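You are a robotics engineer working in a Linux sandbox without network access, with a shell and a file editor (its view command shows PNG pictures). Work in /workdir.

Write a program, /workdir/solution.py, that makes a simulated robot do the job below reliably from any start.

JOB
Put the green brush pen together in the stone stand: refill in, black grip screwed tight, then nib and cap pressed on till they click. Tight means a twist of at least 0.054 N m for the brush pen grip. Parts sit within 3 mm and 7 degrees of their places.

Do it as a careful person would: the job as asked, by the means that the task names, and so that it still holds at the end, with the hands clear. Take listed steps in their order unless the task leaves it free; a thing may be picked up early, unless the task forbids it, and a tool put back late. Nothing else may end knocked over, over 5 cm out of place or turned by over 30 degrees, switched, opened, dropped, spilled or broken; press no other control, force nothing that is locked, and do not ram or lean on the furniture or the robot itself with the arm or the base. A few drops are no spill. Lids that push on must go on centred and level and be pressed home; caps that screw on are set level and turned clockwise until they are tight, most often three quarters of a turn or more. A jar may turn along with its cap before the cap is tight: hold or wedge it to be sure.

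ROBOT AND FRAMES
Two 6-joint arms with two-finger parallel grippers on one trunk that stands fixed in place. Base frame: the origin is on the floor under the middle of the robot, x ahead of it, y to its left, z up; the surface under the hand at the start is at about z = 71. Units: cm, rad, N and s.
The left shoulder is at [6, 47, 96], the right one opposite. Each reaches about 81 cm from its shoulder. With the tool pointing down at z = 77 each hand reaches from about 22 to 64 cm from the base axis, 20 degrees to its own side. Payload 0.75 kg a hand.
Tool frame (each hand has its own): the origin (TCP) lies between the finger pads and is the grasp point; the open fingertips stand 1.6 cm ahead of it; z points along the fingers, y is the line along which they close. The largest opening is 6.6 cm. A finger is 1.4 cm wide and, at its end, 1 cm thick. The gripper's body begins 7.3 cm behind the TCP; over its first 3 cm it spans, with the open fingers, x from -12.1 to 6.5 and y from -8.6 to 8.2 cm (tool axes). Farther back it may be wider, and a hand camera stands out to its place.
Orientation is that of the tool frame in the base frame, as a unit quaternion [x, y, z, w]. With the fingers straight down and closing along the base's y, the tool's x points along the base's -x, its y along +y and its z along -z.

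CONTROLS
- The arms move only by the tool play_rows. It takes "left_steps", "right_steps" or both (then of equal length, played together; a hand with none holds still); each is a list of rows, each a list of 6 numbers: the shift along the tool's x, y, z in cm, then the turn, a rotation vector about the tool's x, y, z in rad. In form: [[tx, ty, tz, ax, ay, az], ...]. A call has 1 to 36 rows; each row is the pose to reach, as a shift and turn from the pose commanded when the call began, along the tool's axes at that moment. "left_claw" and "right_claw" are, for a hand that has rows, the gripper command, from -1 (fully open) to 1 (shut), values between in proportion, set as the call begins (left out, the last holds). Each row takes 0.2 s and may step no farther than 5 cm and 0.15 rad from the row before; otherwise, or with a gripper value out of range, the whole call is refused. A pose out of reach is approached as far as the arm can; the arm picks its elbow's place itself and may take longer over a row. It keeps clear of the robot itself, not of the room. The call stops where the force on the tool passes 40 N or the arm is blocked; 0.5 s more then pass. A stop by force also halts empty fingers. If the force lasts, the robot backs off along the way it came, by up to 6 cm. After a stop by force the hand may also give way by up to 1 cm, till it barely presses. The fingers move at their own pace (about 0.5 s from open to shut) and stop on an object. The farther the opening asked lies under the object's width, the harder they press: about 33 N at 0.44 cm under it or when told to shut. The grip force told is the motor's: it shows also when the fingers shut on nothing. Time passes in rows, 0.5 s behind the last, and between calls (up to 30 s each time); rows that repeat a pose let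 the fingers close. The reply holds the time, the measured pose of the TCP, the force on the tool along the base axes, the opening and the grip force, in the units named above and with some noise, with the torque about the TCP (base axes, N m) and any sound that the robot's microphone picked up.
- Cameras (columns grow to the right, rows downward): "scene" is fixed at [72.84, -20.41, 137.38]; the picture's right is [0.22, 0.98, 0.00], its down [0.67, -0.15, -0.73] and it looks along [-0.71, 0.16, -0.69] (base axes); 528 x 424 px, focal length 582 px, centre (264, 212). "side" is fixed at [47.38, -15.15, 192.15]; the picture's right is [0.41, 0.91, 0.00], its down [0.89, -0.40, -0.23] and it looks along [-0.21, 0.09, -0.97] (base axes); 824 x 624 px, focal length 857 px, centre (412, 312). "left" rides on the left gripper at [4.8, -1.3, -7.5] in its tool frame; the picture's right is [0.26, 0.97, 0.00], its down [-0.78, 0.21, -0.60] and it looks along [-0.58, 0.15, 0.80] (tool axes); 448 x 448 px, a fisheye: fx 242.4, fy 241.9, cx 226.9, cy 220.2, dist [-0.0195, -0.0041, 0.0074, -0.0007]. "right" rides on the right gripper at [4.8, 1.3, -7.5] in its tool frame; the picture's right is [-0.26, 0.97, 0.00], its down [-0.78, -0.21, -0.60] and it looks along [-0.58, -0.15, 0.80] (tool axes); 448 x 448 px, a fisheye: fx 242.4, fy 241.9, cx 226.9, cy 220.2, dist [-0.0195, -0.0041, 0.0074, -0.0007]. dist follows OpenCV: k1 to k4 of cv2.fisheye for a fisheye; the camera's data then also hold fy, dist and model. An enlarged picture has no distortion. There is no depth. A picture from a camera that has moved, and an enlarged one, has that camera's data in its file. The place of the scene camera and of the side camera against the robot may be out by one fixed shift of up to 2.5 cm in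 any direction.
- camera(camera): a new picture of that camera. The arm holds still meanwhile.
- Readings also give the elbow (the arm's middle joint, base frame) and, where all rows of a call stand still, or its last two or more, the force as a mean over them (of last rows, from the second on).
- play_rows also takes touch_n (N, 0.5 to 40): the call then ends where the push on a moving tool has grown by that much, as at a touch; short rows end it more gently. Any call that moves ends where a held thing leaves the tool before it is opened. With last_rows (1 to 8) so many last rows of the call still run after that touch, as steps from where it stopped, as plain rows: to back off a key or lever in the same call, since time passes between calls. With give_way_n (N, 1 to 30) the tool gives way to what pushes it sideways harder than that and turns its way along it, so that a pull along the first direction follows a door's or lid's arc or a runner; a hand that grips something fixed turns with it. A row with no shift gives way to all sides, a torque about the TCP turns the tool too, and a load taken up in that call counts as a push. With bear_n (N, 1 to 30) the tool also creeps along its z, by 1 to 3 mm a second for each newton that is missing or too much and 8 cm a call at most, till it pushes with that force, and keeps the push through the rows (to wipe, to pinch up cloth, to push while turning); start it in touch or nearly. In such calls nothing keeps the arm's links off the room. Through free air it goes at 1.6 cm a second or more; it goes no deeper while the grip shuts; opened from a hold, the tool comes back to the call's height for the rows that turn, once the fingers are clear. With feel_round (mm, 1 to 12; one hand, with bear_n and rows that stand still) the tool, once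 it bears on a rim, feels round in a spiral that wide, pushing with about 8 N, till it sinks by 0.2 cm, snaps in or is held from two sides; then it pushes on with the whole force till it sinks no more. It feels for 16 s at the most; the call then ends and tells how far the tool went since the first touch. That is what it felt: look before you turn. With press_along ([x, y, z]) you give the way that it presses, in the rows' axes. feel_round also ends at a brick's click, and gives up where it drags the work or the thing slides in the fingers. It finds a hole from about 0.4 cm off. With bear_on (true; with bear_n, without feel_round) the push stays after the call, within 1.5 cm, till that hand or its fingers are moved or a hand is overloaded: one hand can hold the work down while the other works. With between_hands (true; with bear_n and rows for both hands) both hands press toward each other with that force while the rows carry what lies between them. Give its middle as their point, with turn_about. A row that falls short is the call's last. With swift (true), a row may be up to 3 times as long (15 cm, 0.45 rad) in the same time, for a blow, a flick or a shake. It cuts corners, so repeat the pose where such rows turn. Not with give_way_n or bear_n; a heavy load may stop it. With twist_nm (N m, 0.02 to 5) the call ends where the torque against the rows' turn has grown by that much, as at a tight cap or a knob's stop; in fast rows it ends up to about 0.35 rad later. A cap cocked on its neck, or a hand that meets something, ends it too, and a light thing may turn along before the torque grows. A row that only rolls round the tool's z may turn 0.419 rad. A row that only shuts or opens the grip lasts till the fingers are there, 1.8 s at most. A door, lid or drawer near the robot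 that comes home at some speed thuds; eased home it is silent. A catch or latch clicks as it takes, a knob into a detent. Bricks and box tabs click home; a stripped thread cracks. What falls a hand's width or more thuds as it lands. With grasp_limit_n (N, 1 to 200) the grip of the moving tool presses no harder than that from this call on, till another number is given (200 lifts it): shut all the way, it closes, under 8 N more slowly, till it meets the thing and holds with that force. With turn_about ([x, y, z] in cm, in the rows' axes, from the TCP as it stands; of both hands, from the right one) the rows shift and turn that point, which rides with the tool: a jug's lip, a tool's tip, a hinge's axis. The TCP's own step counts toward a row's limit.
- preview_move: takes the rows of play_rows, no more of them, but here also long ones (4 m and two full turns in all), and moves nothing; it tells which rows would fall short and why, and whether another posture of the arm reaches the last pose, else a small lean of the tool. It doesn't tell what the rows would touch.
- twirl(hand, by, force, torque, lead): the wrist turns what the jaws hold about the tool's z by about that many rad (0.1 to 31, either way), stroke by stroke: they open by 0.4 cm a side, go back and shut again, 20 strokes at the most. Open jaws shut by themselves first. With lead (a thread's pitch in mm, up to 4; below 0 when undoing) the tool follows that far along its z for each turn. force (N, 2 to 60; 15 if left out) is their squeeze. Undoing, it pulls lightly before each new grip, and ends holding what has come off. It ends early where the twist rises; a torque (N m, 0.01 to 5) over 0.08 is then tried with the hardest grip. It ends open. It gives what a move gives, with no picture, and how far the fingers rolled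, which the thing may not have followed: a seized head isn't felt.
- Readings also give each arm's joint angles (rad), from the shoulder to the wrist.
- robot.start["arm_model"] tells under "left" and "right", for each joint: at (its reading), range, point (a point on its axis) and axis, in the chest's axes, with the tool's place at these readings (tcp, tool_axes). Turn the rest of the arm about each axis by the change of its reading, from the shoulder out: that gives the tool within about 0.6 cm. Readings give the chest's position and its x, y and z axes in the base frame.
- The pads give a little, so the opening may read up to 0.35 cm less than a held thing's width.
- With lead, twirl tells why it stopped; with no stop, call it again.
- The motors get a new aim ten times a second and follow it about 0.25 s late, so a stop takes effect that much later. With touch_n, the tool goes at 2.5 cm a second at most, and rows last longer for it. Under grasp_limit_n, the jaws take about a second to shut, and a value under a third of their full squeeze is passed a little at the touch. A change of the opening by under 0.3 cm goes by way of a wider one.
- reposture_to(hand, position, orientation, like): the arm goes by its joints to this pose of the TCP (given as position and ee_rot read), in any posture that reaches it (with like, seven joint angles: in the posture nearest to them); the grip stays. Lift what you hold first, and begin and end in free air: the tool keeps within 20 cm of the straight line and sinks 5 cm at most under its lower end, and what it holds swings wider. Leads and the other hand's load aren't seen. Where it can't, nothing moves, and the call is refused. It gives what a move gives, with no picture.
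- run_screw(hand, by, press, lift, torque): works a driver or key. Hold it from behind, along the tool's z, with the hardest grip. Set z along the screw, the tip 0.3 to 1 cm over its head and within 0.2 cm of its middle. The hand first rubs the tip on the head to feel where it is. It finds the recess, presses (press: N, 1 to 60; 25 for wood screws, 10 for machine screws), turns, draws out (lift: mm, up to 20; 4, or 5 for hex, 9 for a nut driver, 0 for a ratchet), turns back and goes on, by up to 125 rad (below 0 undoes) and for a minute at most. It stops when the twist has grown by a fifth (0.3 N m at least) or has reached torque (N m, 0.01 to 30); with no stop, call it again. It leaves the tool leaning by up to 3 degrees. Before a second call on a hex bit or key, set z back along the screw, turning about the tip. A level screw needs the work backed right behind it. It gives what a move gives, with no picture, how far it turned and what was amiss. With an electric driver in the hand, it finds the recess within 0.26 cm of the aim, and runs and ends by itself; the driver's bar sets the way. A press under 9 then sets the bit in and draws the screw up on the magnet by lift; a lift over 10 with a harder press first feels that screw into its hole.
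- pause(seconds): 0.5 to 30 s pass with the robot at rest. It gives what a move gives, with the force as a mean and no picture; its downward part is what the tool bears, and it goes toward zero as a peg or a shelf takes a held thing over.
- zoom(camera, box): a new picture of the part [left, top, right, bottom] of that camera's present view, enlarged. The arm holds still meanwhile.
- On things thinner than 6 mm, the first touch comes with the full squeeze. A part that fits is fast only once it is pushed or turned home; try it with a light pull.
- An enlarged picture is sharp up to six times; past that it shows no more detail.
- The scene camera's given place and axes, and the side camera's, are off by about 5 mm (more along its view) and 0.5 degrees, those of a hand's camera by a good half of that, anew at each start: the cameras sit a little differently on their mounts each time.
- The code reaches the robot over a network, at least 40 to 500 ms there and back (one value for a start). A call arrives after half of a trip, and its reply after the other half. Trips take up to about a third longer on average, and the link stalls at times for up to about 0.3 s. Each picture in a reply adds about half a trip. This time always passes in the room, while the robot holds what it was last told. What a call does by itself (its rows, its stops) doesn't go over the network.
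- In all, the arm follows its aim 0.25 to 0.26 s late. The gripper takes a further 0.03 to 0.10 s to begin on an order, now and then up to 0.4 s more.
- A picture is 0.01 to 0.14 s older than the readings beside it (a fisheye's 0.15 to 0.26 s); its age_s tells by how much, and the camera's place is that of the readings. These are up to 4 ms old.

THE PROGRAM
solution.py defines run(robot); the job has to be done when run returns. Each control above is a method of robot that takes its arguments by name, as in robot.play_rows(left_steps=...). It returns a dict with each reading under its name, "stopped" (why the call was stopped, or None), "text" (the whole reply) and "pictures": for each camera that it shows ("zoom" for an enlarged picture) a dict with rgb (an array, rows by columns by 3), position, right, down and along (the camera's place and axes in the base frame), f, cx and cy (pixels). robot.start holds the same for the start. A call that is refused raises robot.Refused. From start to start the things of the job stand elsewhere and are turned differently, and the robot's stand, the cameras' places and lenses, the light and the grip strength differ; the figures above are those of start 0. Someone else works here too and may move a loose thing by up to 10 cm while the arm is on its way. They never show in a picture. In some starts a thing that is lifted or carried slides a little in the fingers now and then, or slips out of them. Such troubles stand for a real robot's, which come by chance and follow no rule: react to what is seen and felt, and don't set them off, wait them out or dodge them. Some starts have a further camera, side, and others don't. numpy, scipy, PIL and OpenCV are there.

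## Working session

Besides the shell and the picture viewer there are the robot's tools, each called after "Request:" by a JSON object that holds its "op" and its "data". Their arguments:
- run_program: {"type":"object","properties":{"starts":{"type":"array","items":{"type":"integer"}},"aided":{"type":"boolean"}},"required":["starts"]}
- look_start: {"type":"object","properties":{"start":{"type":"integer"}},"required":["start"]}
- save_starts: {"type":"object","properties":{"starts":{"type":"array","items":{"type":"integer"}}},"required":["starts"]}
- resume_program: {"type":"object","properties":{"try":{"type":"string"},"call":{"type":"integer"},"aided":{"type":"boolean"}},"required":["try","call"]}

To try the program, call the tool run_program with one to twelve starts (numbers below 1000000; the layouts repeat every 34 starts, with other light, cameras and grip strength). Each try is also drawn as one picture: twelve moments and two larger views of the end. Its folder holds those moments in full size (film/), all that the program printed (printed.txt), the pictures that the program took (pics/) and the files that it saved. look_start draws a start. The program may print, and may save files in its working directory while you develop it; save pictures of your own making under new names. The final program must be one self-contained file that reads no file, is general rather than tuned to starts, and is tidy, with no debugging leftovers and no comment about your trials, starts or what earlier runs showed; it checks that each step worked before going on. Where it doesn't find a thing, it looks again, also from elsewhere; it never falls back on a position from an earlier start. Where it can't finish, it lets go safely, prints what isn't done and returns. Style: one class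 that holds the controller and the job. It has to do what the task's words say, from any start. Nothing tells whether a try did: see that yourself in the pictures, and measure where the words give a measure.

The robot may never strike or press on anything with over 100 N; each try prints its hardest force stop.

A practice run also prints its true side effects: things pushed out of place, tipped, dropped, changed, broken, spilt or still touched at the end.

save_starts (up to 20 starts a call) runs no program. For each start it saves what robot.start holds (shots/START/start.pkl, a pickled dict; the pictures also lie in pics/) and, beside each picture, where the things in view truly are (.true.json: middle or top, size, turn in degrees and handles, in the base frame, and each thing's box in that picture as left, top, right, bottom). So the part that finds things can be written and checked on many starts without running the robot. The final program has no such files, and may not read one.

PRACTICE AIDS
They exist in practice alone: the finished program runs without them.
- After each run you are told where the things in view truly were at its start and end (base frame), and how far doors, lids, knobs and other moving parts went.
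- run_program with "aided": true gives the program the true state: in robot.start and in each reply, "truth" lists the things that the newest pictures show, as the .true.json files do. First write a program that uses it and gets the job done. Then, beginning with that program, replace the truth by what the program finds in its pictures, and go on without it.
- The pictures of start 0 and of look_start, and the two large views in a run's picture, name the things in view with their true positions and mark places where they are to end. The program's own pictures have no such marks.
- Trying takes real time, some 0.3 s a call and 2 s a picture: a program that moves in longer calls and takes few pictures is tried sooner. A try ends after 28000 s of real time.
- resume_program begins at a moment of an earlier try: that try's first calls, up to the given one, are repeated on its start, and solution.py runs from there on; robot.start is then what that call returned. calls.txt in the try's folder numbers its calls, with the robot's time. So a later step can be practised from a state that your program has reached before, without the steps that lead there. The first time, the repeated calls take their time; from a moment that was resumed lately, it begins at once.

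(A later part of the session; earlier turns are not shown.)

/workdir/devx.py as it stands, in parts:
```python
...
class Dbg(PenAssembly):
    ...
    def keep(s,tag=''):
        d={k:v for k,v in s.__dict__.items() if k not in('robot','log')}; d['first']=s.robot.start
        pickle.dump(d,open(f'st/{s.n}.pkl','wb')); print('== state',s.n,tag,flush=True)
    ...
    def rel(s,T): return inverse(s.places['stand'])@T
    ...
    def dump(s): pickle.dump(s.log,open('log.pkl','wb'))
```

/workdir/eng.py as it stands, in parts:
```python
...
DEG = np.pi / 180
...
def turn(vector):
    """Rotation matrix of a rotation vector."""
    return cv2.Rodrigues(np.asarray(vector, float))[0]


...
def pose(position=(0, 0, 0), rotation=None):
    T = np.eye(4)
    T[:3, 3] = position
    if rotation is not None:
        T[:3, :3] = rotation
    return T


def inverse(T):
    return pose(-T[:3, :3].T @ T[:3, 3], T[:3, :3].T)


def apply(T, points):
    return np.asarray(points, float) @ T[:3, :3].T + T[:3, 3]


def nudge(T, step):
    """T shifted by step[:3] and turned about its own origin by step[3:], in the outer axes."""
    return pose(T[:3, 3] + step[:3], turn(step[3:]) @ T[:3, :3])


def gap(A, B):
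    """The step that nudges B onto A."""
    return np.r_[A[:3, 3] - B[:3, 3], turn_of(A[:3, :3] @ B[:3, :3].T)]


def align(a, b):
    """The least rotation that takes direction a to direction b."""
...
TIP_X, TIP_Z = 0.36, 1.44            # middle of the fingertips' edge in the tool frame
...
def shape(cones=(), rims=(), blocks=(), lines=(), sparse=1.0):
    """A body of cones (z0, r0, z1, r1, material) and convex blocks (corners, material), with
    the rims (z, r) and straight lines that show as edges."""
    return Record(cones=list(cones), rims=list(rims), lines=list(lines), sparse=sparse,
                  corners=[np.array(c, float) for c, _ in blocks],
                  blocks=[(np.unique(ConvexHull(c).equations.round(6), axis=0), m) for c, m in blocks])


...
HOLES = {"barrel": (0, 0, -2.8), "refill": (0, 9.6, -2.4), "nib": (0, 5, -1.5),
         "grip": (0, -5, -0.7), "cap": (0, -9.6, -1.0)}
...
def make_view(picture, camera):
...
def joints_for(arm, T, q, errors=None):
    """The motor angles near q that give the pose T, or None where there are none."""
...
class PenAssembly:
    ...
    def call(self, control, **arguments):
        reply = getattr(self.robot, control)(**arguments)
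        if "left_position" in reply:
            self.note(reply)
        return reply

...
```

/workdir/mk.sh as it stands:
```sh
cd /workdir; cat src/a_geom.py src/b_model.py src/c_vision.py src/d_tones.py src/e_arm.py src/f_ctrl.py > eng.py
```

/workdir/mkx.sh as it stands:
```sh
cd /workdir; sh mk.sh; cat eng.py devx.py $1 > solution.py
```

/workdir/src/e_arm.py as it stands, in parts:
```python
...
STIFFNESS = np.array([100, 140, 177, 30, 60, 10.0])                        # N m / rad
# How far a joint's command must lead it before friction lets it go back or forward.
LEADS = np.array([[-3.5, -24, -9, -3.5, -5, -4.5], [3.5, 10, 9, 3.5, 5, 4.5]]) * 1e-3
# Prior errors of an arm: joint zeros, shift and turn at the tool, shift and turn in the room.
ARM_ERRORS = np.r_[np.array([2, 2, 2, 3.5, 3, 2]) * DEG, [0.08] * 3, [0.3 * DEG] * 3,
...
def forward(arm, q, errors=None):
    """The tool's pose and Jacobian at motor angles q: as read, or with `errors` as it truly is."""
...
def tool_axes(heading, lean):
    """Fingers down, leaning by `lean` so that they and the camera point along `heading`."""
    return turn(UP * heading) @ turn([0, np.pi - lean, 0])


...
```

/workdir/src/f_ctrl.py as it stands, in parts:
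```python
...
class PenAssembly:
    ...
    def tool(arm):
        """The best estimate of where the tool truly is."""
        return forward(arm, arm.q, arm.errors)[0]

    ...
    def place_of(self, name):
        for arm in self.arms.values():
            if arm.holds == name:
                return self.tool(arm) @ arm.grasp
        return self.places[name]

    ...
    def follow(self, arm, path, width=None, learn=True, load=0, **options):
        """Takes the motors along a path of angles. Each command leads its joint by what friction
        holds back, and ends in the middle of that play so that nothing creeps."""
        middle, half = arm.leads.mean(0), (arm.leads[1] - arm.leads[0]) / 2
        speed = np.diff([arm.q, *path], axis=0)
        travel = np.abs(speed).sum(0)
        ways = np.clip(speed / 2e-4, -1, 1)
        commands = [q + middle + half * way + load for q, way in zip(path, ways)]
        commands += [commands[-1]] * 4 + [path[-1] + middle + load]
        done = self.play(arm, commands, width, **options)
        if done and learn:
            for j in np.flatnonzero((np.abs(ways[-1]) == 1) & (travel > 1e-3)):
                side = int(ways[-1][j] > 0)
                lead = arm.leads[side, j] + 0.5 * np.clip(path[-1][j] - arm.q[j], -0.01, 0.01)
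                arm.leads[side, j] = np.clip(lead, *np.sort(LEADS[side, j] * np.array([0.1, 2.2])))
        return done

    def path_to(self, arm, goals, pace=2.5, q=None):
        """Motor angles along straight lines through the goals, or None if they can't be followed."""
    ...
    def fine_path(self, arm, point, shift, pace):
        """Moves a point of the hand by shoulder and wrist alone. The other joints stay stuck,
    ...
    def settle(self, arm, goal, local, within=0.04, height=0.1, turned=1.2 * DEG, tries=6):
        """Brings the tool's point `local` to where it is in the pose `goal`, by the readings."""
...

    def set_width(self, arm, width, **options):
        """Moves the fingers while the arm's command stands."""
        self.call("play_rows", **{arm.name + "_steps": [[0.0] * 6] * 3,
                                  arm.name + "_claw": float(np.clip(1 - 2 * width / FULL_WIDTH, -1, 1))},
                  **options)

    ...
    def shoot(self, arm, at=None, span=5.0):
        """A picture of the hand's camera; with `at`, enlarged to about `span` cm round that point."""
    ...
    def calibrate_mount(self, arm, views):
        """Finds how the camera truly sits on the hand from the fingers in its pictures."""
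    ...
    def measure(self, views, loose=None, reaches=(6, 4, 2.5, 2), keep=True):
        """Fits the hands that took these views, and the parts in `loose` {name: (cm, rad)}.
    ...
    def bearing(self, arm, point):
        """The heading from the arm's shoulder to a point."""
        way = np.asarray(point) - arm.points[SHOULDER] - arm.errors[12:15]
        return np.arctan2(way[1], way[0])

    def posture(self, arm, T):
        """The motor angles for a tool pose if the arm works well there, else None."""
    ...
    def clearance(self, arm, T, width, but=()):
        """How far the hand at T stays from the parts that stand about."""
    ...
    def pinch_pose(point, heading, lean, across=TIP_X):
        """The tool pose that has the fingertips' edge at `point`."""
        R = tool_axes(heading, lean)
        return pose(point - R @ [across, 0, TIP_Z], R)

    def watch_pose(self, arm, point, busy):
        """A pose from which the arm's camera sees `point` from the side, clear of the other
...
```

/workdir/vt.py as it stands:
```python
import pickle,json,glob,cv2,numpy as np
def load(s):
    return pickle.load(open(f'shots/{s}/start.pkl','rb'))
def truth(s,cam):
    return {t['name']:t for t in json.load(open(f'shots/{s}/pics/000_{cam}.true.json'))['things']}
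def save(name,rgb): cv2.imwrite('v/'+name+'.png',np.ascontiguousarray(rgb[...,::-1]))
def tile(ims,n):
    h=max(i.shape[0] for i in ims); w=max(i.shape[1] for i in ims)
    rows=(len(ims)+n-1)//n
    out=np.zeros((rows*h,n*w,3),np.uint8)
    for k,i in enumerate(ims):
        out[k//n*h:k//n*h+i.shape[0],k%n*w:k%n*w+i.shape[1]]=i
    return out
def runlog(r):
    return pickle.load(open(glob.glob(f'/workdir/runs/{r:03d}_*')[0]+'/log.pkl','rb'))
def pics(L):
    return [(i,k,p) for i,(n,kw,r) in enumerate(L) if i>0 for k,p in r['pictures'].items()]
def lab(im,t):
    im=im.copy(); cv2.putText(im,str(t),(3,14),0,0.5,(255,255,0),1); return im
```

```bash
cd /workdir
python3 - <<'E'
import re
p='/workdir/src/f_ctrl.py'; s=open(p).read()
old=s[s.index("        if done and learn:"):s.index("        return done\n\n    def path_to")]
new='''        if done and learn:
            gain = np.where(np.abs(speed[-1]) < 0.02, LEARNING, 0.4 * LEARNING)
            for j in np.flatnonzero((np.abs(ways[-1]) == 1) & (travel > 1e-3)):
                side = int(ways[-1][j] > 0)
                lead = arm.leads[side, j] + gain[j] * np.clip(path[-1][j] - arm.q[j], -0.015, 0.015)
                arm.leads[side, j] = np.clip(lead, *(LEADS[side, j] + LEAD_RANGE[j] * np.array([-1, 1])))
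'''
s=s.replace(old,new)
s=s.replace('''    def set_width(self''','''    def load_for(self, arm, local, force):
        """The motor offsets with which the tool's point `local` pushes down with that force."""
        T, J = forward(arm, arm.q, arm.errors)
        J = J[:3] + np.cross(J[3:].T, T[:3, :3] @ local).T
        return -J[2] * force / 100 / STIFFNESS

    def creep(self, arm, local, goal, step=0.25, force=0.0):
        """Takes the tool's point `local` straight up or down to `goal` in short steps, each of
        which mends the last one's error. Tells whether it got there."""
        stalls, stride = 0, step
        while stalls < 4:
            here = apply(self.tool(arm), local)
            shift = goal - here
            if abs(shift[2]) < 0.1:
                return True
            shift[2] = np.clip(shift[2], -stride, stride)
            self.follow(arm, self.fine_path(arm, here, shift, 0.15), learn=not force,
                        load=self.load_for(arm, local, force))
            moved = apply(self.tool(arm), local) - here
            exact = np.linalg.norm(moved - shift) < 0.12
            stride = min(stride * 2, 4 * step) if exact else step
            stalls = stalls + 1 if moved[2] / shift[2] < 0.3 else 0
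            if (goal - here - moved)[2] * shift[2] < 0:
                return True
        return False

    def set_width(self''')
open(p,'w').write(s)
p='/workdir/src/e_arm.py'; s=open(p).read()
s=s.replace('''LEADS = np.array([[-3.5, -24, -9, -3.5, -5, -4.5], [3.5, 10, 9, 3.5, 5, 4.5]]) * 1e-3
''','''LEADS = np.array([[-3.5, -29, -9, -3.5, -5, -4.5], [3.5, 9, 8, 3.5, 5, 4.5]]) * 1e-3
LEAD_RANGE = np.array([3.5, 22, 8, 3.5, 5, 3]) * 1e-3
LEARNING = np.array([0.4, 0.8, 0.3, 0.3, 0.3, 0.2])
''')
open(p,'w').write(s)
E
cat > x4.py <<'E'
def run(robot):
    d=Dbg(robot)
    try: go(d)
    finally: d.dump()
def go(d):
    b=np.array(d.truth['brush pen barrel']['centre']); W=pose([b[0],b[1],75.6]); o=W[:3,3]
    d.places={'stand':W,**{n:W@pose(v) for n,v in HOLES.items()}}
    for h,a in d.arms.items():
        m=a.mount; print(h,d.calibrate_mount(a,[make_view(d.robot.start['pictures'][h],h)]),gap(a.mount,m))
    for h,a in d.arms.items():
        hd=d.bearing(a,o); way=np.array([np.cos(hd),np.sin(hd),0])
        for back,z,lean,sw in ((17,20,10,0),(15,13,28,20*(1 if h=='left' else -1))):
            d.go(a,pose(o-back*way+[0,0,z],tool_axes(hd+sw*DEG,lean*DEG)))
            d.measure([d.shoot(a)])
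    d.keep()
    a=d.arms['right']; w=d.arms['left']
    top=apply(d.places['barrel'],[0,0,9.16])
    def pick(): 
        p=apply(d.places['grip'],[0,0,1.0]); return d.pinch_pose(p,d.bearing(a,p),0,across=0.1)
    T=pick(); G=d.pinch_pose(top,d.bearing(a,top),0,across=0)
    print('postures',d.posture(a,T),d.posture(a,G),'clear',d.clearance(a,T,2.8,but=['grip']))
    d.go(w,d.watch_pose(w,top,[T,G]),width=6.6); d.measure([d.shoot(w)])
    d.go(a,nudge(T,[0,0,9,0,0,0]),width=2.8); d.measure([d.shoot(a)])
    d.go(a,nudge(T,[0,0,4,0,0,0])); d.measure([d.shoot(a)],{'grip':(.05,.02)})
    T=pick(); d.go(a,T,pace=.6); d.measure([d.shoot(a)],{'grip':(.05,.02)})
    T=pick(); d.settle(a,T,[0,0,TIP_Z],within=.06,height=.15)
    d.keep('before close')
    d.set_width(a,0,grasp_limit_n=200); print('width',a.width,d.reply['right_grip_force'])
    a.holds='grip'; a.grasp=inverse(d.tool(a))@d.places.pop('grip')
    d.measure([d.shoot(a)],{'grip':(.1,.03)})
    d.creep(a,a.grasp[:3,3],d.place_of('grip')[:3,3]+[0,0,1.0])
    d.go(a,nudge(d.tool(a),[0,0,7.5,0,0,0]),pace=1.5)
    d.measure([d.shoot(a)],{'grip':(.1,.1)})
    def aim(h):
        P=d.place_of('grip'); Tt=d.tool(a); top=apply(d.places['barrel'],[0,0,9.16+h])
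        R=align(P[:3,2],d.places['barrel'][:3,2])
        return pose(top+R@(Tt[:3,3]-P[:3,3]),R@Tt[:3,:3])
    def see(): d.measure([d.shoot(a,top+[0,0,1],6),d.shoot(w,top+[0,0,1.5],7)],{'grip':(.1,.03),'barrel':(.03,.01)})
    d.go(a,aim(1.5),pace=1.5)
    d.keep('over barrel')
    for h in (.5,.5):
        see(); d.settle(a,aim(h),a.grasp[:3,3],within=.04,height=.2)
    see(); d.keep('aligned')
    print(d.creep(a,a.grasp[:3,3],top-[0,0,1]))
    see(); d.keep()
    print(d.truth['brush pen grip'])
E
sh mkx.sh x4.py
```

```text
(no output)
```

Request:
{"op": "run_program", "data": {"starts": [6], "aided": true}}

```text
start 6: the program ran to its end; ended at 87 s after 53 calls; force stops 0; side effects: bp grip is still touched; picture: runs/010_start6/film.png
truly, at the start (base frame, cm): ink refill middle [39.0, -2.4, 78.2], turned -90.0 degrees; brush pen grip middle [39.0, -17.0, 77.1], turned -90.0 degrees; brush nib middle [39.0, -7.0, 76.3], turned -90.0 degrees; green brush pen cap middle [39.0, -21.6, 77.4], turned -90.0 degrees; brush pen barrel middle [39.0, -12.0, 77.4], turned -90.0 degrees; stone pen stand middle [37.0, -12.0, 73.3], turned -90.0 degrees; sponge middle [62.0, 4.0, 72.6]
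truly, at the end (base frame, cm): ink refill middle [39.0, -2.4, 78.2], turned -90.0 degrees; brush pen grip middle [39.2, -12.0, 83.6], turned -89.0 degrees; brush nib middle [39.0, -7.0, 76.3], turned -90.0 degrees; green brush pen cap middle [39.0, -21.6, 77.4], turned -90.0 degrees; brush pen barrel middle [39.1, -12.0, 77.4], turned -90.0 degrees; stone pen stand middle [37.0, -12.0, 73.3], turned -90.0 degrees; sponge middle [62.0, 4.0, 72.6]; left table drawer middle [44.2, -32.0, 61.2], slid to 0.0 (shut 0.0, open 28.0); grey rollerball pen middle [68.4, -23.5, 71.5], turned -92.0 degrees; broad pen nib middle [62.6, -33.4, 71.4], turned to 0.0 degrees (shut 0.0, open 2.0); olive gel pen middle [68.3, -27.1, 71.4], turned -94.0 degrees; long double marker cap middle [65.2, -31.7, 71.6], turned 81.0 degrees; thick black marker middle [68.2, -29.7, 71.8], turned -97.0 degrees; grey twin-tip pen middle [68.7, -34.4, 71.4], turned -100.0 degrees; peach gel pen middle [69.6, -33.5, 71.5], turned -99.0 degrees; black brush pen middle [72.3, -31.6, 71.5], turned -98.0 degrees
truly, parts that move: left table drawer slides from 0 (shut) to 280 (open) mm: 0 at the start, 0 to 0 on the way, 0 at the end; broad pen nib turns from 0 (shut) to 2 (open) degrees: 0 at the start, 0 to 0 on the way, 0 at the end
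  0.  ] miss [ 0.11 -0.02 -0.  ] dq [ 0  1 -1 -5 -1  0] F [-0.3 -0.3 -0.3] w 1.71
35 see ok r.stand=28/28 r.barrel=24/132 r.nib=72/74 r.grip=138/161 l.barrel=95/135 l.grip=74/90 0.4s
      grip [ 0.11 -0.07  7.  ] tilt [0.   0.04] tips at [-0.19 -0.18  0.78] axis in tool [ 0.66 -0.09]
      barrel [-0.   -0.   -2.76] tilt [-0.01 -0.07]
36 r mv 1 by [-0.11  0.05  0.  ] miss [ 0.11 -0.05  0.02] dq [-1 -1  1 -4 -3 -2] F [-1.5 -0.9 -2.5] w 1.71
37 r mv 1 by [-0.1   0.05  0.  ] miss [ 0.08 -0.05 -0.02] dq [ 1  0  0 -8 -2  2] F [-1.7 -1.5 -1.3] w 1.71
38 r mv 1 by [-0.09  0.06  0.  ] miss [ 0.07 -0.09 -0.02] dq [ 0 -1  2 -6 -2  0] F [-0.2 -0.2 -1.3] w 1.71
39 r mv 1 by [-0.07  0.08  0.  ] miss [ 0.1  -0.04  0.05] dq [-1  0 -2 -4  2 -1] F [-1.6 -2.3 -2.1] w 1.71
40 r mv 1 by [-0.09  0.05  0.  ] miss [ 0.09 -0.05 -0.  ] dq [ 1  0  0 -7 -1  2] F [ 7.2  6.7 -0.3] w 1.71
41 r mv 1 by [-0.09  0.06  0.  ] miss [ 0.07 -0.06 -0.  ] dq [ 0  0  1 -6 -1  0] F [ 1.8  2.6 -2.2] w 1.67
43 see ok r.stand=28/28 r.barrel=28/128 r.nib=71/73 r.grip=138/161 l.barrel=97/135 l.grip=77/90 0.5s
      grip [ 0.08 -0.07  7.02] tilt [0.05 0.14] tips at [-0.19 -0.18  0.77] axis in tool [ 0.6  -0.03]
      barrel [-0.    0.   -2.76] tilt [-0.05  0.04]
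== state 43 aligned
44 r mv 2 by [-0.06  0.06 -0.25] miss [ 0.1  -0.02 -0.06] dq [-1  1  1 -3 -5 -4] F [ 2.3  1.2 -1.6] w 1.67
45 r mv 2 by [-0.1   0.02 -0.25] miss [ 0.01 -0.08 -0.12] dq [ 0  3  0 -5  2  2] F [ 0.9  1.  -2.7] w 1.67
46 r mv 2 by [-0.    0.09 -0.25] miss [ 0.05 -0.09 -0.04] dq [ 0  2 -2 -5  4 -2] F [ -9.2 -10.   -2.5] w 1.67
47 r mv 4 by [-0.04  0.1  -0.5 ] miss [0.13 0.04 0.31] dq [ 0 -7  2 -2 -4  0] F [0.8 2.4 1.9] w 1.67
48 r mv 2 by [-0.13 -0.05 -0.25] miss [0.12 0.04 0.25] dq [ 0 -4 -2 -4  1 -1] F [-2.2 -1.8  1.3] w 1.67
49 r mv 2 by [-0.12 -0.03 -0.25] miss [0.11 0.02 0.24] dq [ 0 -2 -6 -3  7 -1] F [2.1 3.8 3.3] w 1.67
50 r mv 2 by [-0.1  -0.01 -0.25] miss [ 0.08 -0.01  0.27] dq [ 0 -6  1 -3 -1  0] F [-5.8 -5.4  0.5] w 1.67
51 r mv 2 by [-0.08  0.   -0.25] miss [0.1  0.02 0.22] dq [ 0 -4 -1 -3  1  0] F [-5.1 -5.1  2.8] w 1.67
False
53 see ok r.stand=26/26 r.barrel=2/83 r.nib=43/44 r.grip=149/163 l.barrel=82/92 l.grip=75/91 0.5s
      grip [0.11 0.02 5.83] tilt [0.47 0.25] tips at [-0.19 -0.18  0.77] axis in tool [ 0.88 -0.1 ]
      barrel [-0.    0.01 -2.75] tilt [0.13 0.39]
== state 53 
{'name': 'brush pen grip', 'centre': [39.2, -12.0, 83.6], 'size': [1.7, 1.7, 4.5], 'yaw': -89.0, 'tilt': 1, 'foot_top_z': [81.3, 85.9]}
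```

```bash
cd /workdir && cat runs/010_start6/printed.txt; cat > ov.py <<'E'
import sys,glob,cv2,numpy as np
from vt import *
r=glob.glob(f'runs/{int(sys.argv[1]):03d}_*')[0]
fs=sorted(glob.glob(r+'/ov/*.jpg'))
if len(sys.argv)>2:
    a=sys.argv[2:]
    fs=fs[int(a[0]):] if a[0].startswith('-') else [f for f in fs if str(int(f[-7:-4])) in a]
ims=[]
for f in fs:
    im=cv2.imread(f)[...,::-1]
    for k in range(0,im.shape[1],448): ims.append(lab(np.ascontiguousarray(im[:448,k:k+448]),f[-7:-4]))
save('t',tile(ims[:16],4))
E
python3 ov.py 10 -6
```

```text
left True [ 0.14  0.02 -0.39 -0.    0.    0.  ]
right True [-0.05 -0.03  0.41 -0.    0.    0.  ]
1 l mv 10 by [-4.56  0.38 -1.63] miss [-0.08  0.04  0.22] dq [ 2 -7  5 -3 -2  0] F [ 5.  -9.2  1.5] w 6.6
2 see ok l.stand=123/125 l.barrel=62/63 l.refill=37/42 l.nib=31/32 l.grip=26/30 l.cap=19/19 1.0s
      left corr [ 0.15  0.24 -0.36] [ 1.53 -0.95 -0.78]
3 l mv 5 by [ 1.04 -1.93 -6.89] miss [-0.1   0.08  0.28] dq [ 3 -8  5 -6  3  5] F [-0.8  0.3 -1.4] w 6.6
4 see ok l.stand=153/155 l.barrel=51/52 l.refill=44/48 l.nib=31/32 0.8s
      left corr [ 0.16  0.07 -0.  ] [0.3  0.02 0.27]
5 r mv 9 by [-10.77  11.6  -14.71] miss [-0.01 -0.21  0.07] dq [  3  -6   3 -14   3   3] F [-4.1 -3.4 -6.1] w 6.62
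6 see ok r.stand=115/117 r.barrel=40/45 r.refill=31/34 r.nib=31/31 r.grip=28/29 r.cap=25/28 0.8s
      right corr [ 0.02  0.08 -0.14] [-0.93 -1.26  1.96]
7 r mv 5 by [ 1.55  1.3  -7.01] miss [ 0.18 -0.2  -0.07] dq [-4  4 -2 -9  7  2] F [ 2.5  1.4 -5.5] w 6.62
8 see ok r.stand=150/155 r.barrel=31/37 r.grip=30/30 r.cap=31/34 0.8s
      right corr [-0.01 -0.09  0.06] [-0.38  0.12 -0.02]
== state 8 
postures [0.73 0.61 1.67 0.03 0.86 0.02] [0.8  0.59 1.47 0.03 1.08 0.02] clear -0.4139707197551342
9 l mv 5 by [-9.25 -3.43 -6.15] miss [ 0.18  0.13 -0.06] dq [ -2   1   4 -13   1  11] F [ 0.7  0.7 -3. ] w 6.6
10 see ok l.stand=96/98 l.barrel=43/44 l.refill=39/44 l.nib=31/36 l.grip=26/27 l.cap=14/16 0.2s
      left corr [-0.06  0.16 -0.09] [0.14 0.32 0.07]
11 r mv 5 by [10.05  6.48 -2.16] miss [ 0.06 -0.19 -0.06] dq [-2  2 -1 -5  4  1] F [ 5.6  3.3 -0.1] w 2.79
12 see ok r.stand=208/210 r.barrel=16/16 r.grip=26/33 r.cap=33/46 0.9s
      right corr [-0.02 -0.05  0.02] [-0.09  0.12  0.09]
13 r mv 2 by [ 0.01  0.24 -4.97] miss [-0.17 -0.17 -0.17] dq [ 2 -1  9 -5 -4  7] F [-3.5 -3.4 -2.4] w 2.79
14 see ok r.stand=199/201 r.grip=28/46 r.cap=36/59 0.3s
      right corr [ 0.14  0.07 -0.03] [ 0.01  0.01 -0.09]
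      grip [ 0.01 -5.01 -0.7 ] tilt [ 0.12 -0.02]
15 r mv 7 by [ 0.04  0.06 -3.8 ] miss [ 0.06 -0.02 -0.08] dq [ 1  5 -6 -6  6 11] F [-0.4  1.5 -2.9] w 2.79
16 see ok r.stand=173/174 r.grip=53/63 r.cap=53/76 0.3s
      right corr [-0.04 -0.07  0.01] [ 0.13 -0.11 -0.02]
      grip [ 0.01 -5.01 -0.7 ] tilt [0.03 0.18]
17 r mv 1 by [-0.01  0.09  0.  ] miss [ 0.03 -0.04  0.02] dq [-1  0 -1  0  2 -2] F [-2.3 -2.2 -2.3] w 2.79
== state 17 before close
width 1.71 33.4
19 see ok r.stand=169/172 r.cap=54/76 r.grip=42/52 0.2s
      grip [ 0.04 -5.06 -0.63] tilt [0.74 0.24] tips at [-0.25 -0.19  0.9 ] axis in tool [-0.58 -0.41]
20 r mv 2 by [-0.    0.    0.25] miss [ 0.03  0.01 -0.11] dq [ 0  3 -2  0 -1  0] F [ 8.3  8.  -0.6] w 1.71
21 r mv 4 by [-0.03 -0.01  0.5 ] miss [-0.01 -0.04  0.01] dq [ 1  1 -3 -4  7  1] F [-5.7 -5.6 -1.7] w 1.71
22 r mv 3 by [0.01 0.05 0.35] miss [ 0.07  0.01 -0.01] dq [ 0  0  0 -3 -4  0] F [-1.   0.2 -2.9] w 1.71
23 r mv 6 by [-0.01  0.05  7.49] miss [0.15 0.06 0.2 ] dq [ 0 -4 -2 -4 -3  5] F [ 9.9  7.5 -0.1] w 1.71
24 see ok r.stand=199/200 r.barrel=32/32 r.refill=0/1 r.nib=26/26 r.cap=31/46 r.grip=56/68 0.3s
      grip [ 0.31 -4.94  8.06] tilt [0.03 0.  ] tips at [-0.25 -0.2   0.9 ] axis in tool [-0.44 -0.45]
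25 r mv 4 by [-0.31  4.92 -0.2 ] miss [-0.07 -0.15 -0.02] dq [ 1 -1  2 -5  5  6] F [-3.1 -3.  -1.9] w 1.71
== state 25 over barrel
27 see ok r.stand=28/28 r.barrel=31/153 r.nib=91/93 r.grip=122/157 l.barrel=106/137 l.grip=61/92 0.5s
      left corr [ 0.05 -0.   -0.02] [ 0.06  0.1  -0.03]
      grip [-0.11 -0.18  7.92] tilt [-1.27 -0.16] tips at [-0.2  -0.18  0.82] axis in tool [ 0.92 -0.09]
      barrel [-0.   -0.   -2.78] tilt [ 0.05 -0.17]
28 r mv 2 by [ 0.17  0.16 -1.03] miss [-0.01 -0.14  0.  ] dq [ 0  0  0 -5  5  2] F [-4.2 -4.6 -1.7] w 1.71
29 r mv 1 by [ 0.01  0.14 -0.  ] miss [0.19 0.03 0.04] dq [ 0 -1 -1 -7 -6 -1] F [ 1.3  0.2 -2.2] w 1.71
30 r mv 1 by [-0.19 -0.02  0.  ] miss [ 0.06 -0.11 -0.  ] dq [-1 -1  2 -3 -1 -1] F [-5.3 -5.2 -2.1] w 1.71
31 r mv 1 by [-0.06  0.1   0.  ] miss [ 0.09 -0.08  0.04] dq [ 0  1 -2 -6  3  0] F [ 0.4  1.4 -1. ] w 1.71
32 r mv 1 by [-0.08  0.08  0.  ] miss [ 0.09 -0.04  0.02] dq [ 1  0  0 -7 -1  1] F [-0.5  0.6 -1.5] w 1.71
33 r mv 1 by [-0.1   0.04  0.  ] miss [ 0.11 -0.02 -0.  ] dq [ 0  1 -1 -5 -1  0] F [-0.3 -0.3 -0.3] w 1.71
35 see ok r.stand=28/28 r.barrel=24/132 r.nib=72/74 r.grip=138/161 l.barrel=95/135 l.grip=74/90 0.4s
      grip [ 0.11 -0.07  7.  ] tilt [0.   0.04] tips at [-0.19 -0.18  0.78] axis in tool [ 0.66 -0.09]
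      barrel [-0.   -0.   -2.76] tilt [-0.01 -0.07]
36 r mv 1 by [-0.11  0.05  0.  ] miss [ 0.11 -0.05  0.02] dq [-1 -1  1 -4 -3 -2] F [-1.5 -0.9 -2.5] w 1.71
37 r mv 1 by [-0.1   0.05  0.  ] miss [ 0.08 -0.05 -0.02] dq [ 1  0  0 -8 -2  2] F [-1.7 -1.5 -1.3] w 1.71
38 r mv 1 by [-0.09  0.06  0.  ] miss [ 0.07 -0.09 -0.02] dq [ 0 -1  2 -6 -2  0] F [-0.2 -0.2 -1.3] w 1.71
39 r mv 1 by [-0.07  0.08  0.  ] miss [ 0.1  -0.04  0.05] dq [-1  0 -2 -4  2 -1] F [-1.6 -2.3 -2.1] w 1.71
40 r mv 1 by [-0.09  0.05  0.  ] miss [ 0.09 -0.05 -0.  ] dq [ 1  0  0 -7 -1  2] F [ 7.2  6.7 -0.3] w 1.71
41 r mv 1 by [-0.09  0.06  0.  ] miss [ 0.07 -0.06 -0.  ] dq [ 0  0  1 -6 -1  0] F [ 1.8  2.6 -2.2] w 1.67
43 see ok r.stand=28/28 r.barrel=28/128 r.nib=71/73 r.grip=138/161 l.barrel=97/135 l.grip=77/90 0.5s
      grip [ 0.08 -0.07  7.02] tilt [0.05 0.14] tips at [-0.19 -0.18  0.77] axis in tool [ 0.6  -0.03]
      barrel [-0.    0.   -2.76] tilt [-0.05  0.04]
== state 43 aligned
44 r mv 2 by [-0.06  0.06 -0.25] miss [ 0.1  -0.02 -0.06] dq [-1  1  1 -3 -5 -4] F [ 2.3  1.2 -1.6] w 1.67
45 r mv 2 by [-0.1   0.02 -0.25] miss [ 0.01 -0.08 -0.12] dq [ 0  3  0 -5  2  2] F [ 0.9  1.  -2.7] w 1.67
46 r mv 2 by [-0.    0.09 -0.25] miss [ 0.05 -0.09 -0.04] dq [ 0  2 -2 -5  4 -2] F [ -9.2 -10.   -2.5] w 1.67
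47 r mv 4 by [-0.04  0.1  -0.5 ] miss [0.13 0.04 0.31] dq [ 0 -7  2 -2 -4  0] F [0.8 2.4 1.9] w 1.67
48 r mv 2 by [-0.13 -0.05 -0.25] miss [0.12 0.04 0.25] dq [ 0 -4 -2 -4  1 -1] F [-2.2 -1.8  1.3] w 1.67
49 r mv 2 by [-0.12 -0.03 -0.25] miss [0.11 0.02 0.24] dq [ 0 -2 -6 -3  7 -1] F [2.1 3.8 3.3] w 1.67
50 r mv 2 by [-0.1  -0.01 -0.25] miss [ 0.08 -0.01  0.27] dq [ 0 -6  1 -3 -1  0] F [-5.8 -5.4  0.5] w 1.67
51 r mv 2 by [-0.08  0.   -0.25] miss [0.1  0.02 0.22] dq [ 0 -4 -1 -3  1  0] F [-5.1 -5.1  2.8] w 1.67
False
53 see ok r.stand=26/26 r.barrel=2/83 r.nib=43/44 r.grip=149/163 l.barrel=82/92 l.grip=75/91 0.5s
      grip [0.11 0.02 5.83] tilt [0.47 0.25] tips at [-0.19 -0.18  0.77] axis in tool [ 0.88 -0.1 ]
      barrel [-0.    0.01 -2.75] tilt [0.13 0.39]
== state 53 
{'name': 'brush pen grip', 'centre': [39.2, -12.0, 83.6], 'size': [1.7, 1.7, 4.5], 'yaw': -89.0, 'tilt': 1, 'foot_top_z': [81.3, 85.9]}
```

View /workdir/v/t.png

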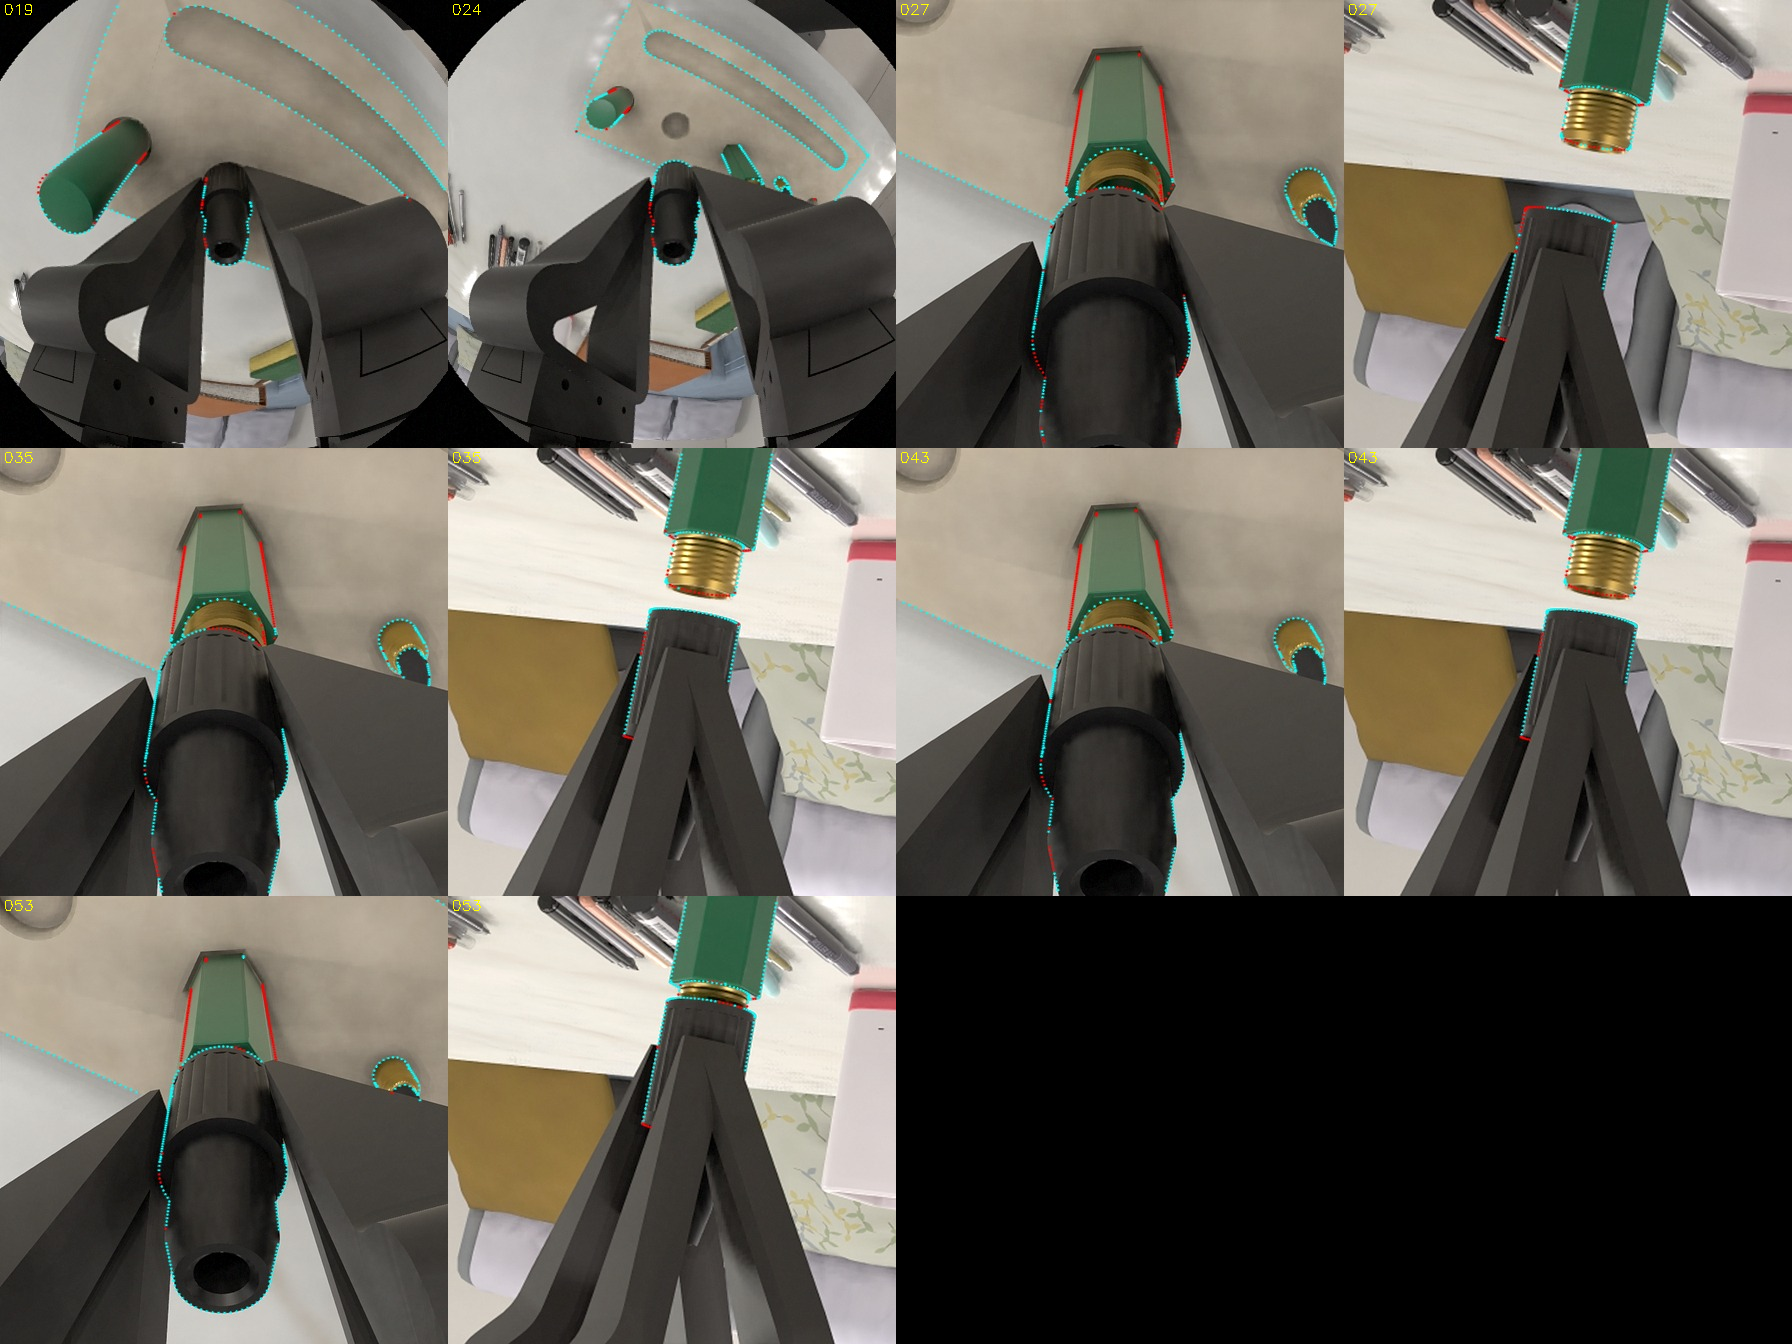

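```bash
cd /workdir && cat > x5.py <<'E'
def run(robot):
    d=Dbg(robot,'/workdir/runs/010_start6/st/53.pkl'); d.log=[('start',{},robot.start)]
    try: go(d)
    finally: d.dump()
def go(d):
    a=d.arms['right']; w=d.arms['left']
    top=apply(d.places['barrel'],[0,0,9.16])
    T=d.tool(a)
    d.go(w,d.watch_pose(w,top,[T@pose(rotation=turn([0,0,r])) for r in np.arange(0,6.3,.5)])); d.measure([d.shoot(w)])
    def see(): d.measure([d.shoot(w,top+[0,0,0],5)],{'barrel':(.03,.01)})
    def roll(by,claw=None,hold=3):
        n=int(abs(by)/.2)+1
        q0=a.q.copy(); qc=joints_for(a,a.command,a.q)
        rows=[[0,0,0,0,0,by*(i+1)/n] for i in range(n)]+[[0,0,0,0,0,by]]*hold
        d.call('play_rows',right_steps=rows); a.command=a.command@pose(rotation=turn([0,0,by]))
        qc=joints_for(a,a.command,a.q)
        print(d.n,'roll %.2f'%a.q[5],'lead',np.round((qc-a.q)*1e3),'M',a.torque,'F',a.force,'z %.2f'%d.tool(a)[2,3],'w',a.width,flush=True)
    d.set_width(a,0,grasp_limit_n=12)
    for stroke in range(4):
        for k in range(5 if stroke==0 else 6): roll(.5 if stroke==0 else .8)
        see(); print(d.truth['brush pen grip'],d.truth['brush pen barrel']); d.keep()
        d.set_width(a,2.7); roll(-2.4); roll(-2.4); d.set_width(a,0)
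E
sh mkx.sh x5.py
```

```text
(no output)
```

Request:
{"op": "resume_program", "data": {"try": "010_start6", "call": 53, "aided": true}}

```text
start 6: the program ran to its end; ended at 183 s after 46 calls; force stops 0; side effects: bp grip is still touched; picture: runs/011_start6/film.png
truly, at the start (base frame, cm): ink refill middle [39.0, -2.4, 78.2], turned -90.0 degrees; brush pen grip middle [39.0, -17.0, 77.1], turned -90.0 degrees; brush nib middle [39.0, -7.0, 76.3], turned -90.0 degrees; green brush pen cap middle [39.0, -21.6, 77.4], turned -90.0 degrees; brush pen barrel middle [39.0, -12.0, 77.4], turned -90.0 degrees; stone pen stand middle [37.0, -12.0, 73.3], turned -90.0 degrees; sponge middle [62.0, 4.0, 72.6]
truly, at the end (base frame, cm): ink refill middle [39.0, -2.4, 78.2], turned -90.0 degrees; brush pen grip middle [39.1, -11.9, 83.3], turned 26.0 degrees; brush nib middle [39.0, -7.0, 76.3], turned -90.0 degrees; green brush pen cap middle [39.0, -21.6, 77.4], turned -90.0 degrees; brush pen barrel middle [39.0, -12.0, 77.4], turned -91.0 degrees; stone pen stand middle [37.0, -12.0, 73.3], turned -90.0 degrees; sponge middle [62.0, 4.0, 72.6]; left table drawer middle [44.2, -32.0, 61.2], slid to 0.0 (shut 0.0, open 28.0); grey rollerball pen middle [68.4, -23.5, 71.5], turned -92.0 degrees; broad pen nib middle [62.6, -33.4, 71.4], turned to 0.0 degrees (shut 0.0, open 2.0); olive gel pen middle [68.3, -27.1, 71.4], turned -94.0 degrees; long double marker cap middle [65.2, -31.7, 71.6], turned 81.0 degrees; thick black marker middle [68.2, -29.7, 71.8], turned -97.0 degrees; grey twin-tip pen middle [68.7, -34.4, 71.4], turned -100.0 degrees; peach gel pen middle [69.6, -33.5, 71.5], turned -99.0 degrees; black brush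 pen middle [72.3, -31.6, 71.5], turned -98.0 degrees
truly, parts that move: left table drawer slides from 0 (shut) to 280 (open) mm: 0 at the start, 0 to 0 on the way, 0 at the end; broad pen nib turns from 0 (shut) to 2 (open) degrees: 0 at the start, 0 to 0 on the way, 0 at the end
6 w 2.65
76 roll -2.19 lead [-0. -2.  0. 12.  2. -7.] M [-0.26  0.15 -0.01] F [3.5 3.5 2.4] z 83.65 w 2.65
78 roll -1.40 lead [ 1. -2. -2. 10. -1.  6.] M [-0.16 -0.04  0.11] F [-3.7 -3.9  1.1] z 83.57 w 1.77
79 roll -0.60 lead [-1. -2. -1. 12. -8.  1.] M [ 0.18 -0.3   0.11] F [-10.4 -10.8   0.7] z 83.57 w 1.77
80 roll 0.20 lead [-2. -3. -1.  5. -8.  6.] M [-0.25  0.03  0.11] F [-4.8 -3.5  3.7] z 83.55 w 1.77
81 roll 1.00 lead [-3. -4.  1.  4. -9.  4.] M [-0.16  0.07  0.08] F [-6.3 -4.5  2. ] z 83.56 w 1.77
82 roll 1.80 lead [-4. -4. -0.  3. -4.  1.] M [ 0.09  0.08 -0.02] F [-4.5 -3.   0.5] z 83.55 w 1.77
83 roll 2.60 lead [-3. -4. -0.  5.  3. -2.] M [-0.09  0.3  -0.02] F [4.2 5.2 1.7] z 83.52 w 1.77
84 see ok l.stand=24/24 l.barrel=116/142 l.grip=0/65 0.3s
      barrel [-0.01 -0.   -2.74] tilt [-0.06 -0.03]
{'name': 'brush pen grip', 'centre': [39.1, -12.1, 83.5], 'size': [1.7, 1.7, 4.5], 'yaw': -59.0, 'tilt': 1, 'foot_top_z': [81.2, 85.7]} {'name': 'brush pen barrel', 'centre': [39.0, -12.0, 77.4], 'size': [1.6, 1.8, 9.2], 'yaw': -92.0, 'tilt': 1, 'foot_top_z': [72.8, 82.0]}
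== state 84 
86 roll 0.21 lead [  0.  -4.  -1.   8.   3. -10.] M [-0.17  0.25 -0.1 ] F [7.3 7.3 2.5] z 83.48 w 2.65
87 roll -2.19 lead [  0.  -5.  -0.  13.  -4. -11.] M [-0.2   0.24 -0.09] F [0.9 0.5 1.7] z 83.47 w 2.65
89 roll -1.39 lead [ 0. -6.  1. 11. -4. -2.] M [-0.19  0.29  0.03] F [ 0.4 -0.7  1.7] z 83.47 w 1.73
90 roll -0.60 lead [-0. -6.  1. 10. -5.  3.] M [-0.16  0.2   0.05] F [-0.5  1.4  2.8] z 83.46 w 1.73
91 roll 0.21 lead [-3. -5. -2.  9. -2. -5.] M [ 0.11 -0.05  0.06] F [-2.2 -2.1  2.5] z 83.43 w 1.73
92 roll 1.00 lead [-4. -5. -3.  9. -0. -1.] M [-0.22  0.19  0.06] F [5.9 6.2 2.3] z 83.42 w 1.73
93 roll 1.81 lead [-4. -5. -2. 10.  1. -4.] M [0.01 0.08 0.  ] F [1.  2.4 0.7] z 83.42 w 1.72
94 roll 2.61 lead [-3. -5. -2.  9. -0. -5.] M [0.01 0.08 0.  ] F [-2.3 -1.7  0.2] z 83.43 w 1.72
95 see ok l.stand=25/25 l.barrel=102/113 l.grip=4/81 0.2s
      barrel [-0.01 -0.   -2.73] tilt [ 0.04 -0.04]
{'name': 'brush pen grip', 'centre': [39.1, -12.1, 83.4], 'size': [1.7, 1.7, 4.5], 'yaw': 25.0, 'tilt': 1, 'foot_top_z': [81.1, 85.6]} {'name': 'brush pen barrel', 'centre': [39.0, -12.0, 77.4], 'size': [1.6, 1.8, 9.2], 'yaw': -92.0, 'tilt': 1, 'foot_top_z': [72.8, 82.1]}
== state 95 
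97 roll 0.21 lead [ -1.  -6.  -0.  13.  -1. -10.] M [-0.25  0.2  -0.04] F [3.2 3.9 0.4] z 83.45 w 2.73
98 roll -2.19 lead [ 0. -6.  3. 11. -4. -4.] M [-0.2   0.09 -0.01] F [1.1 1.9 0.8] z 83.51 w 2.73
```

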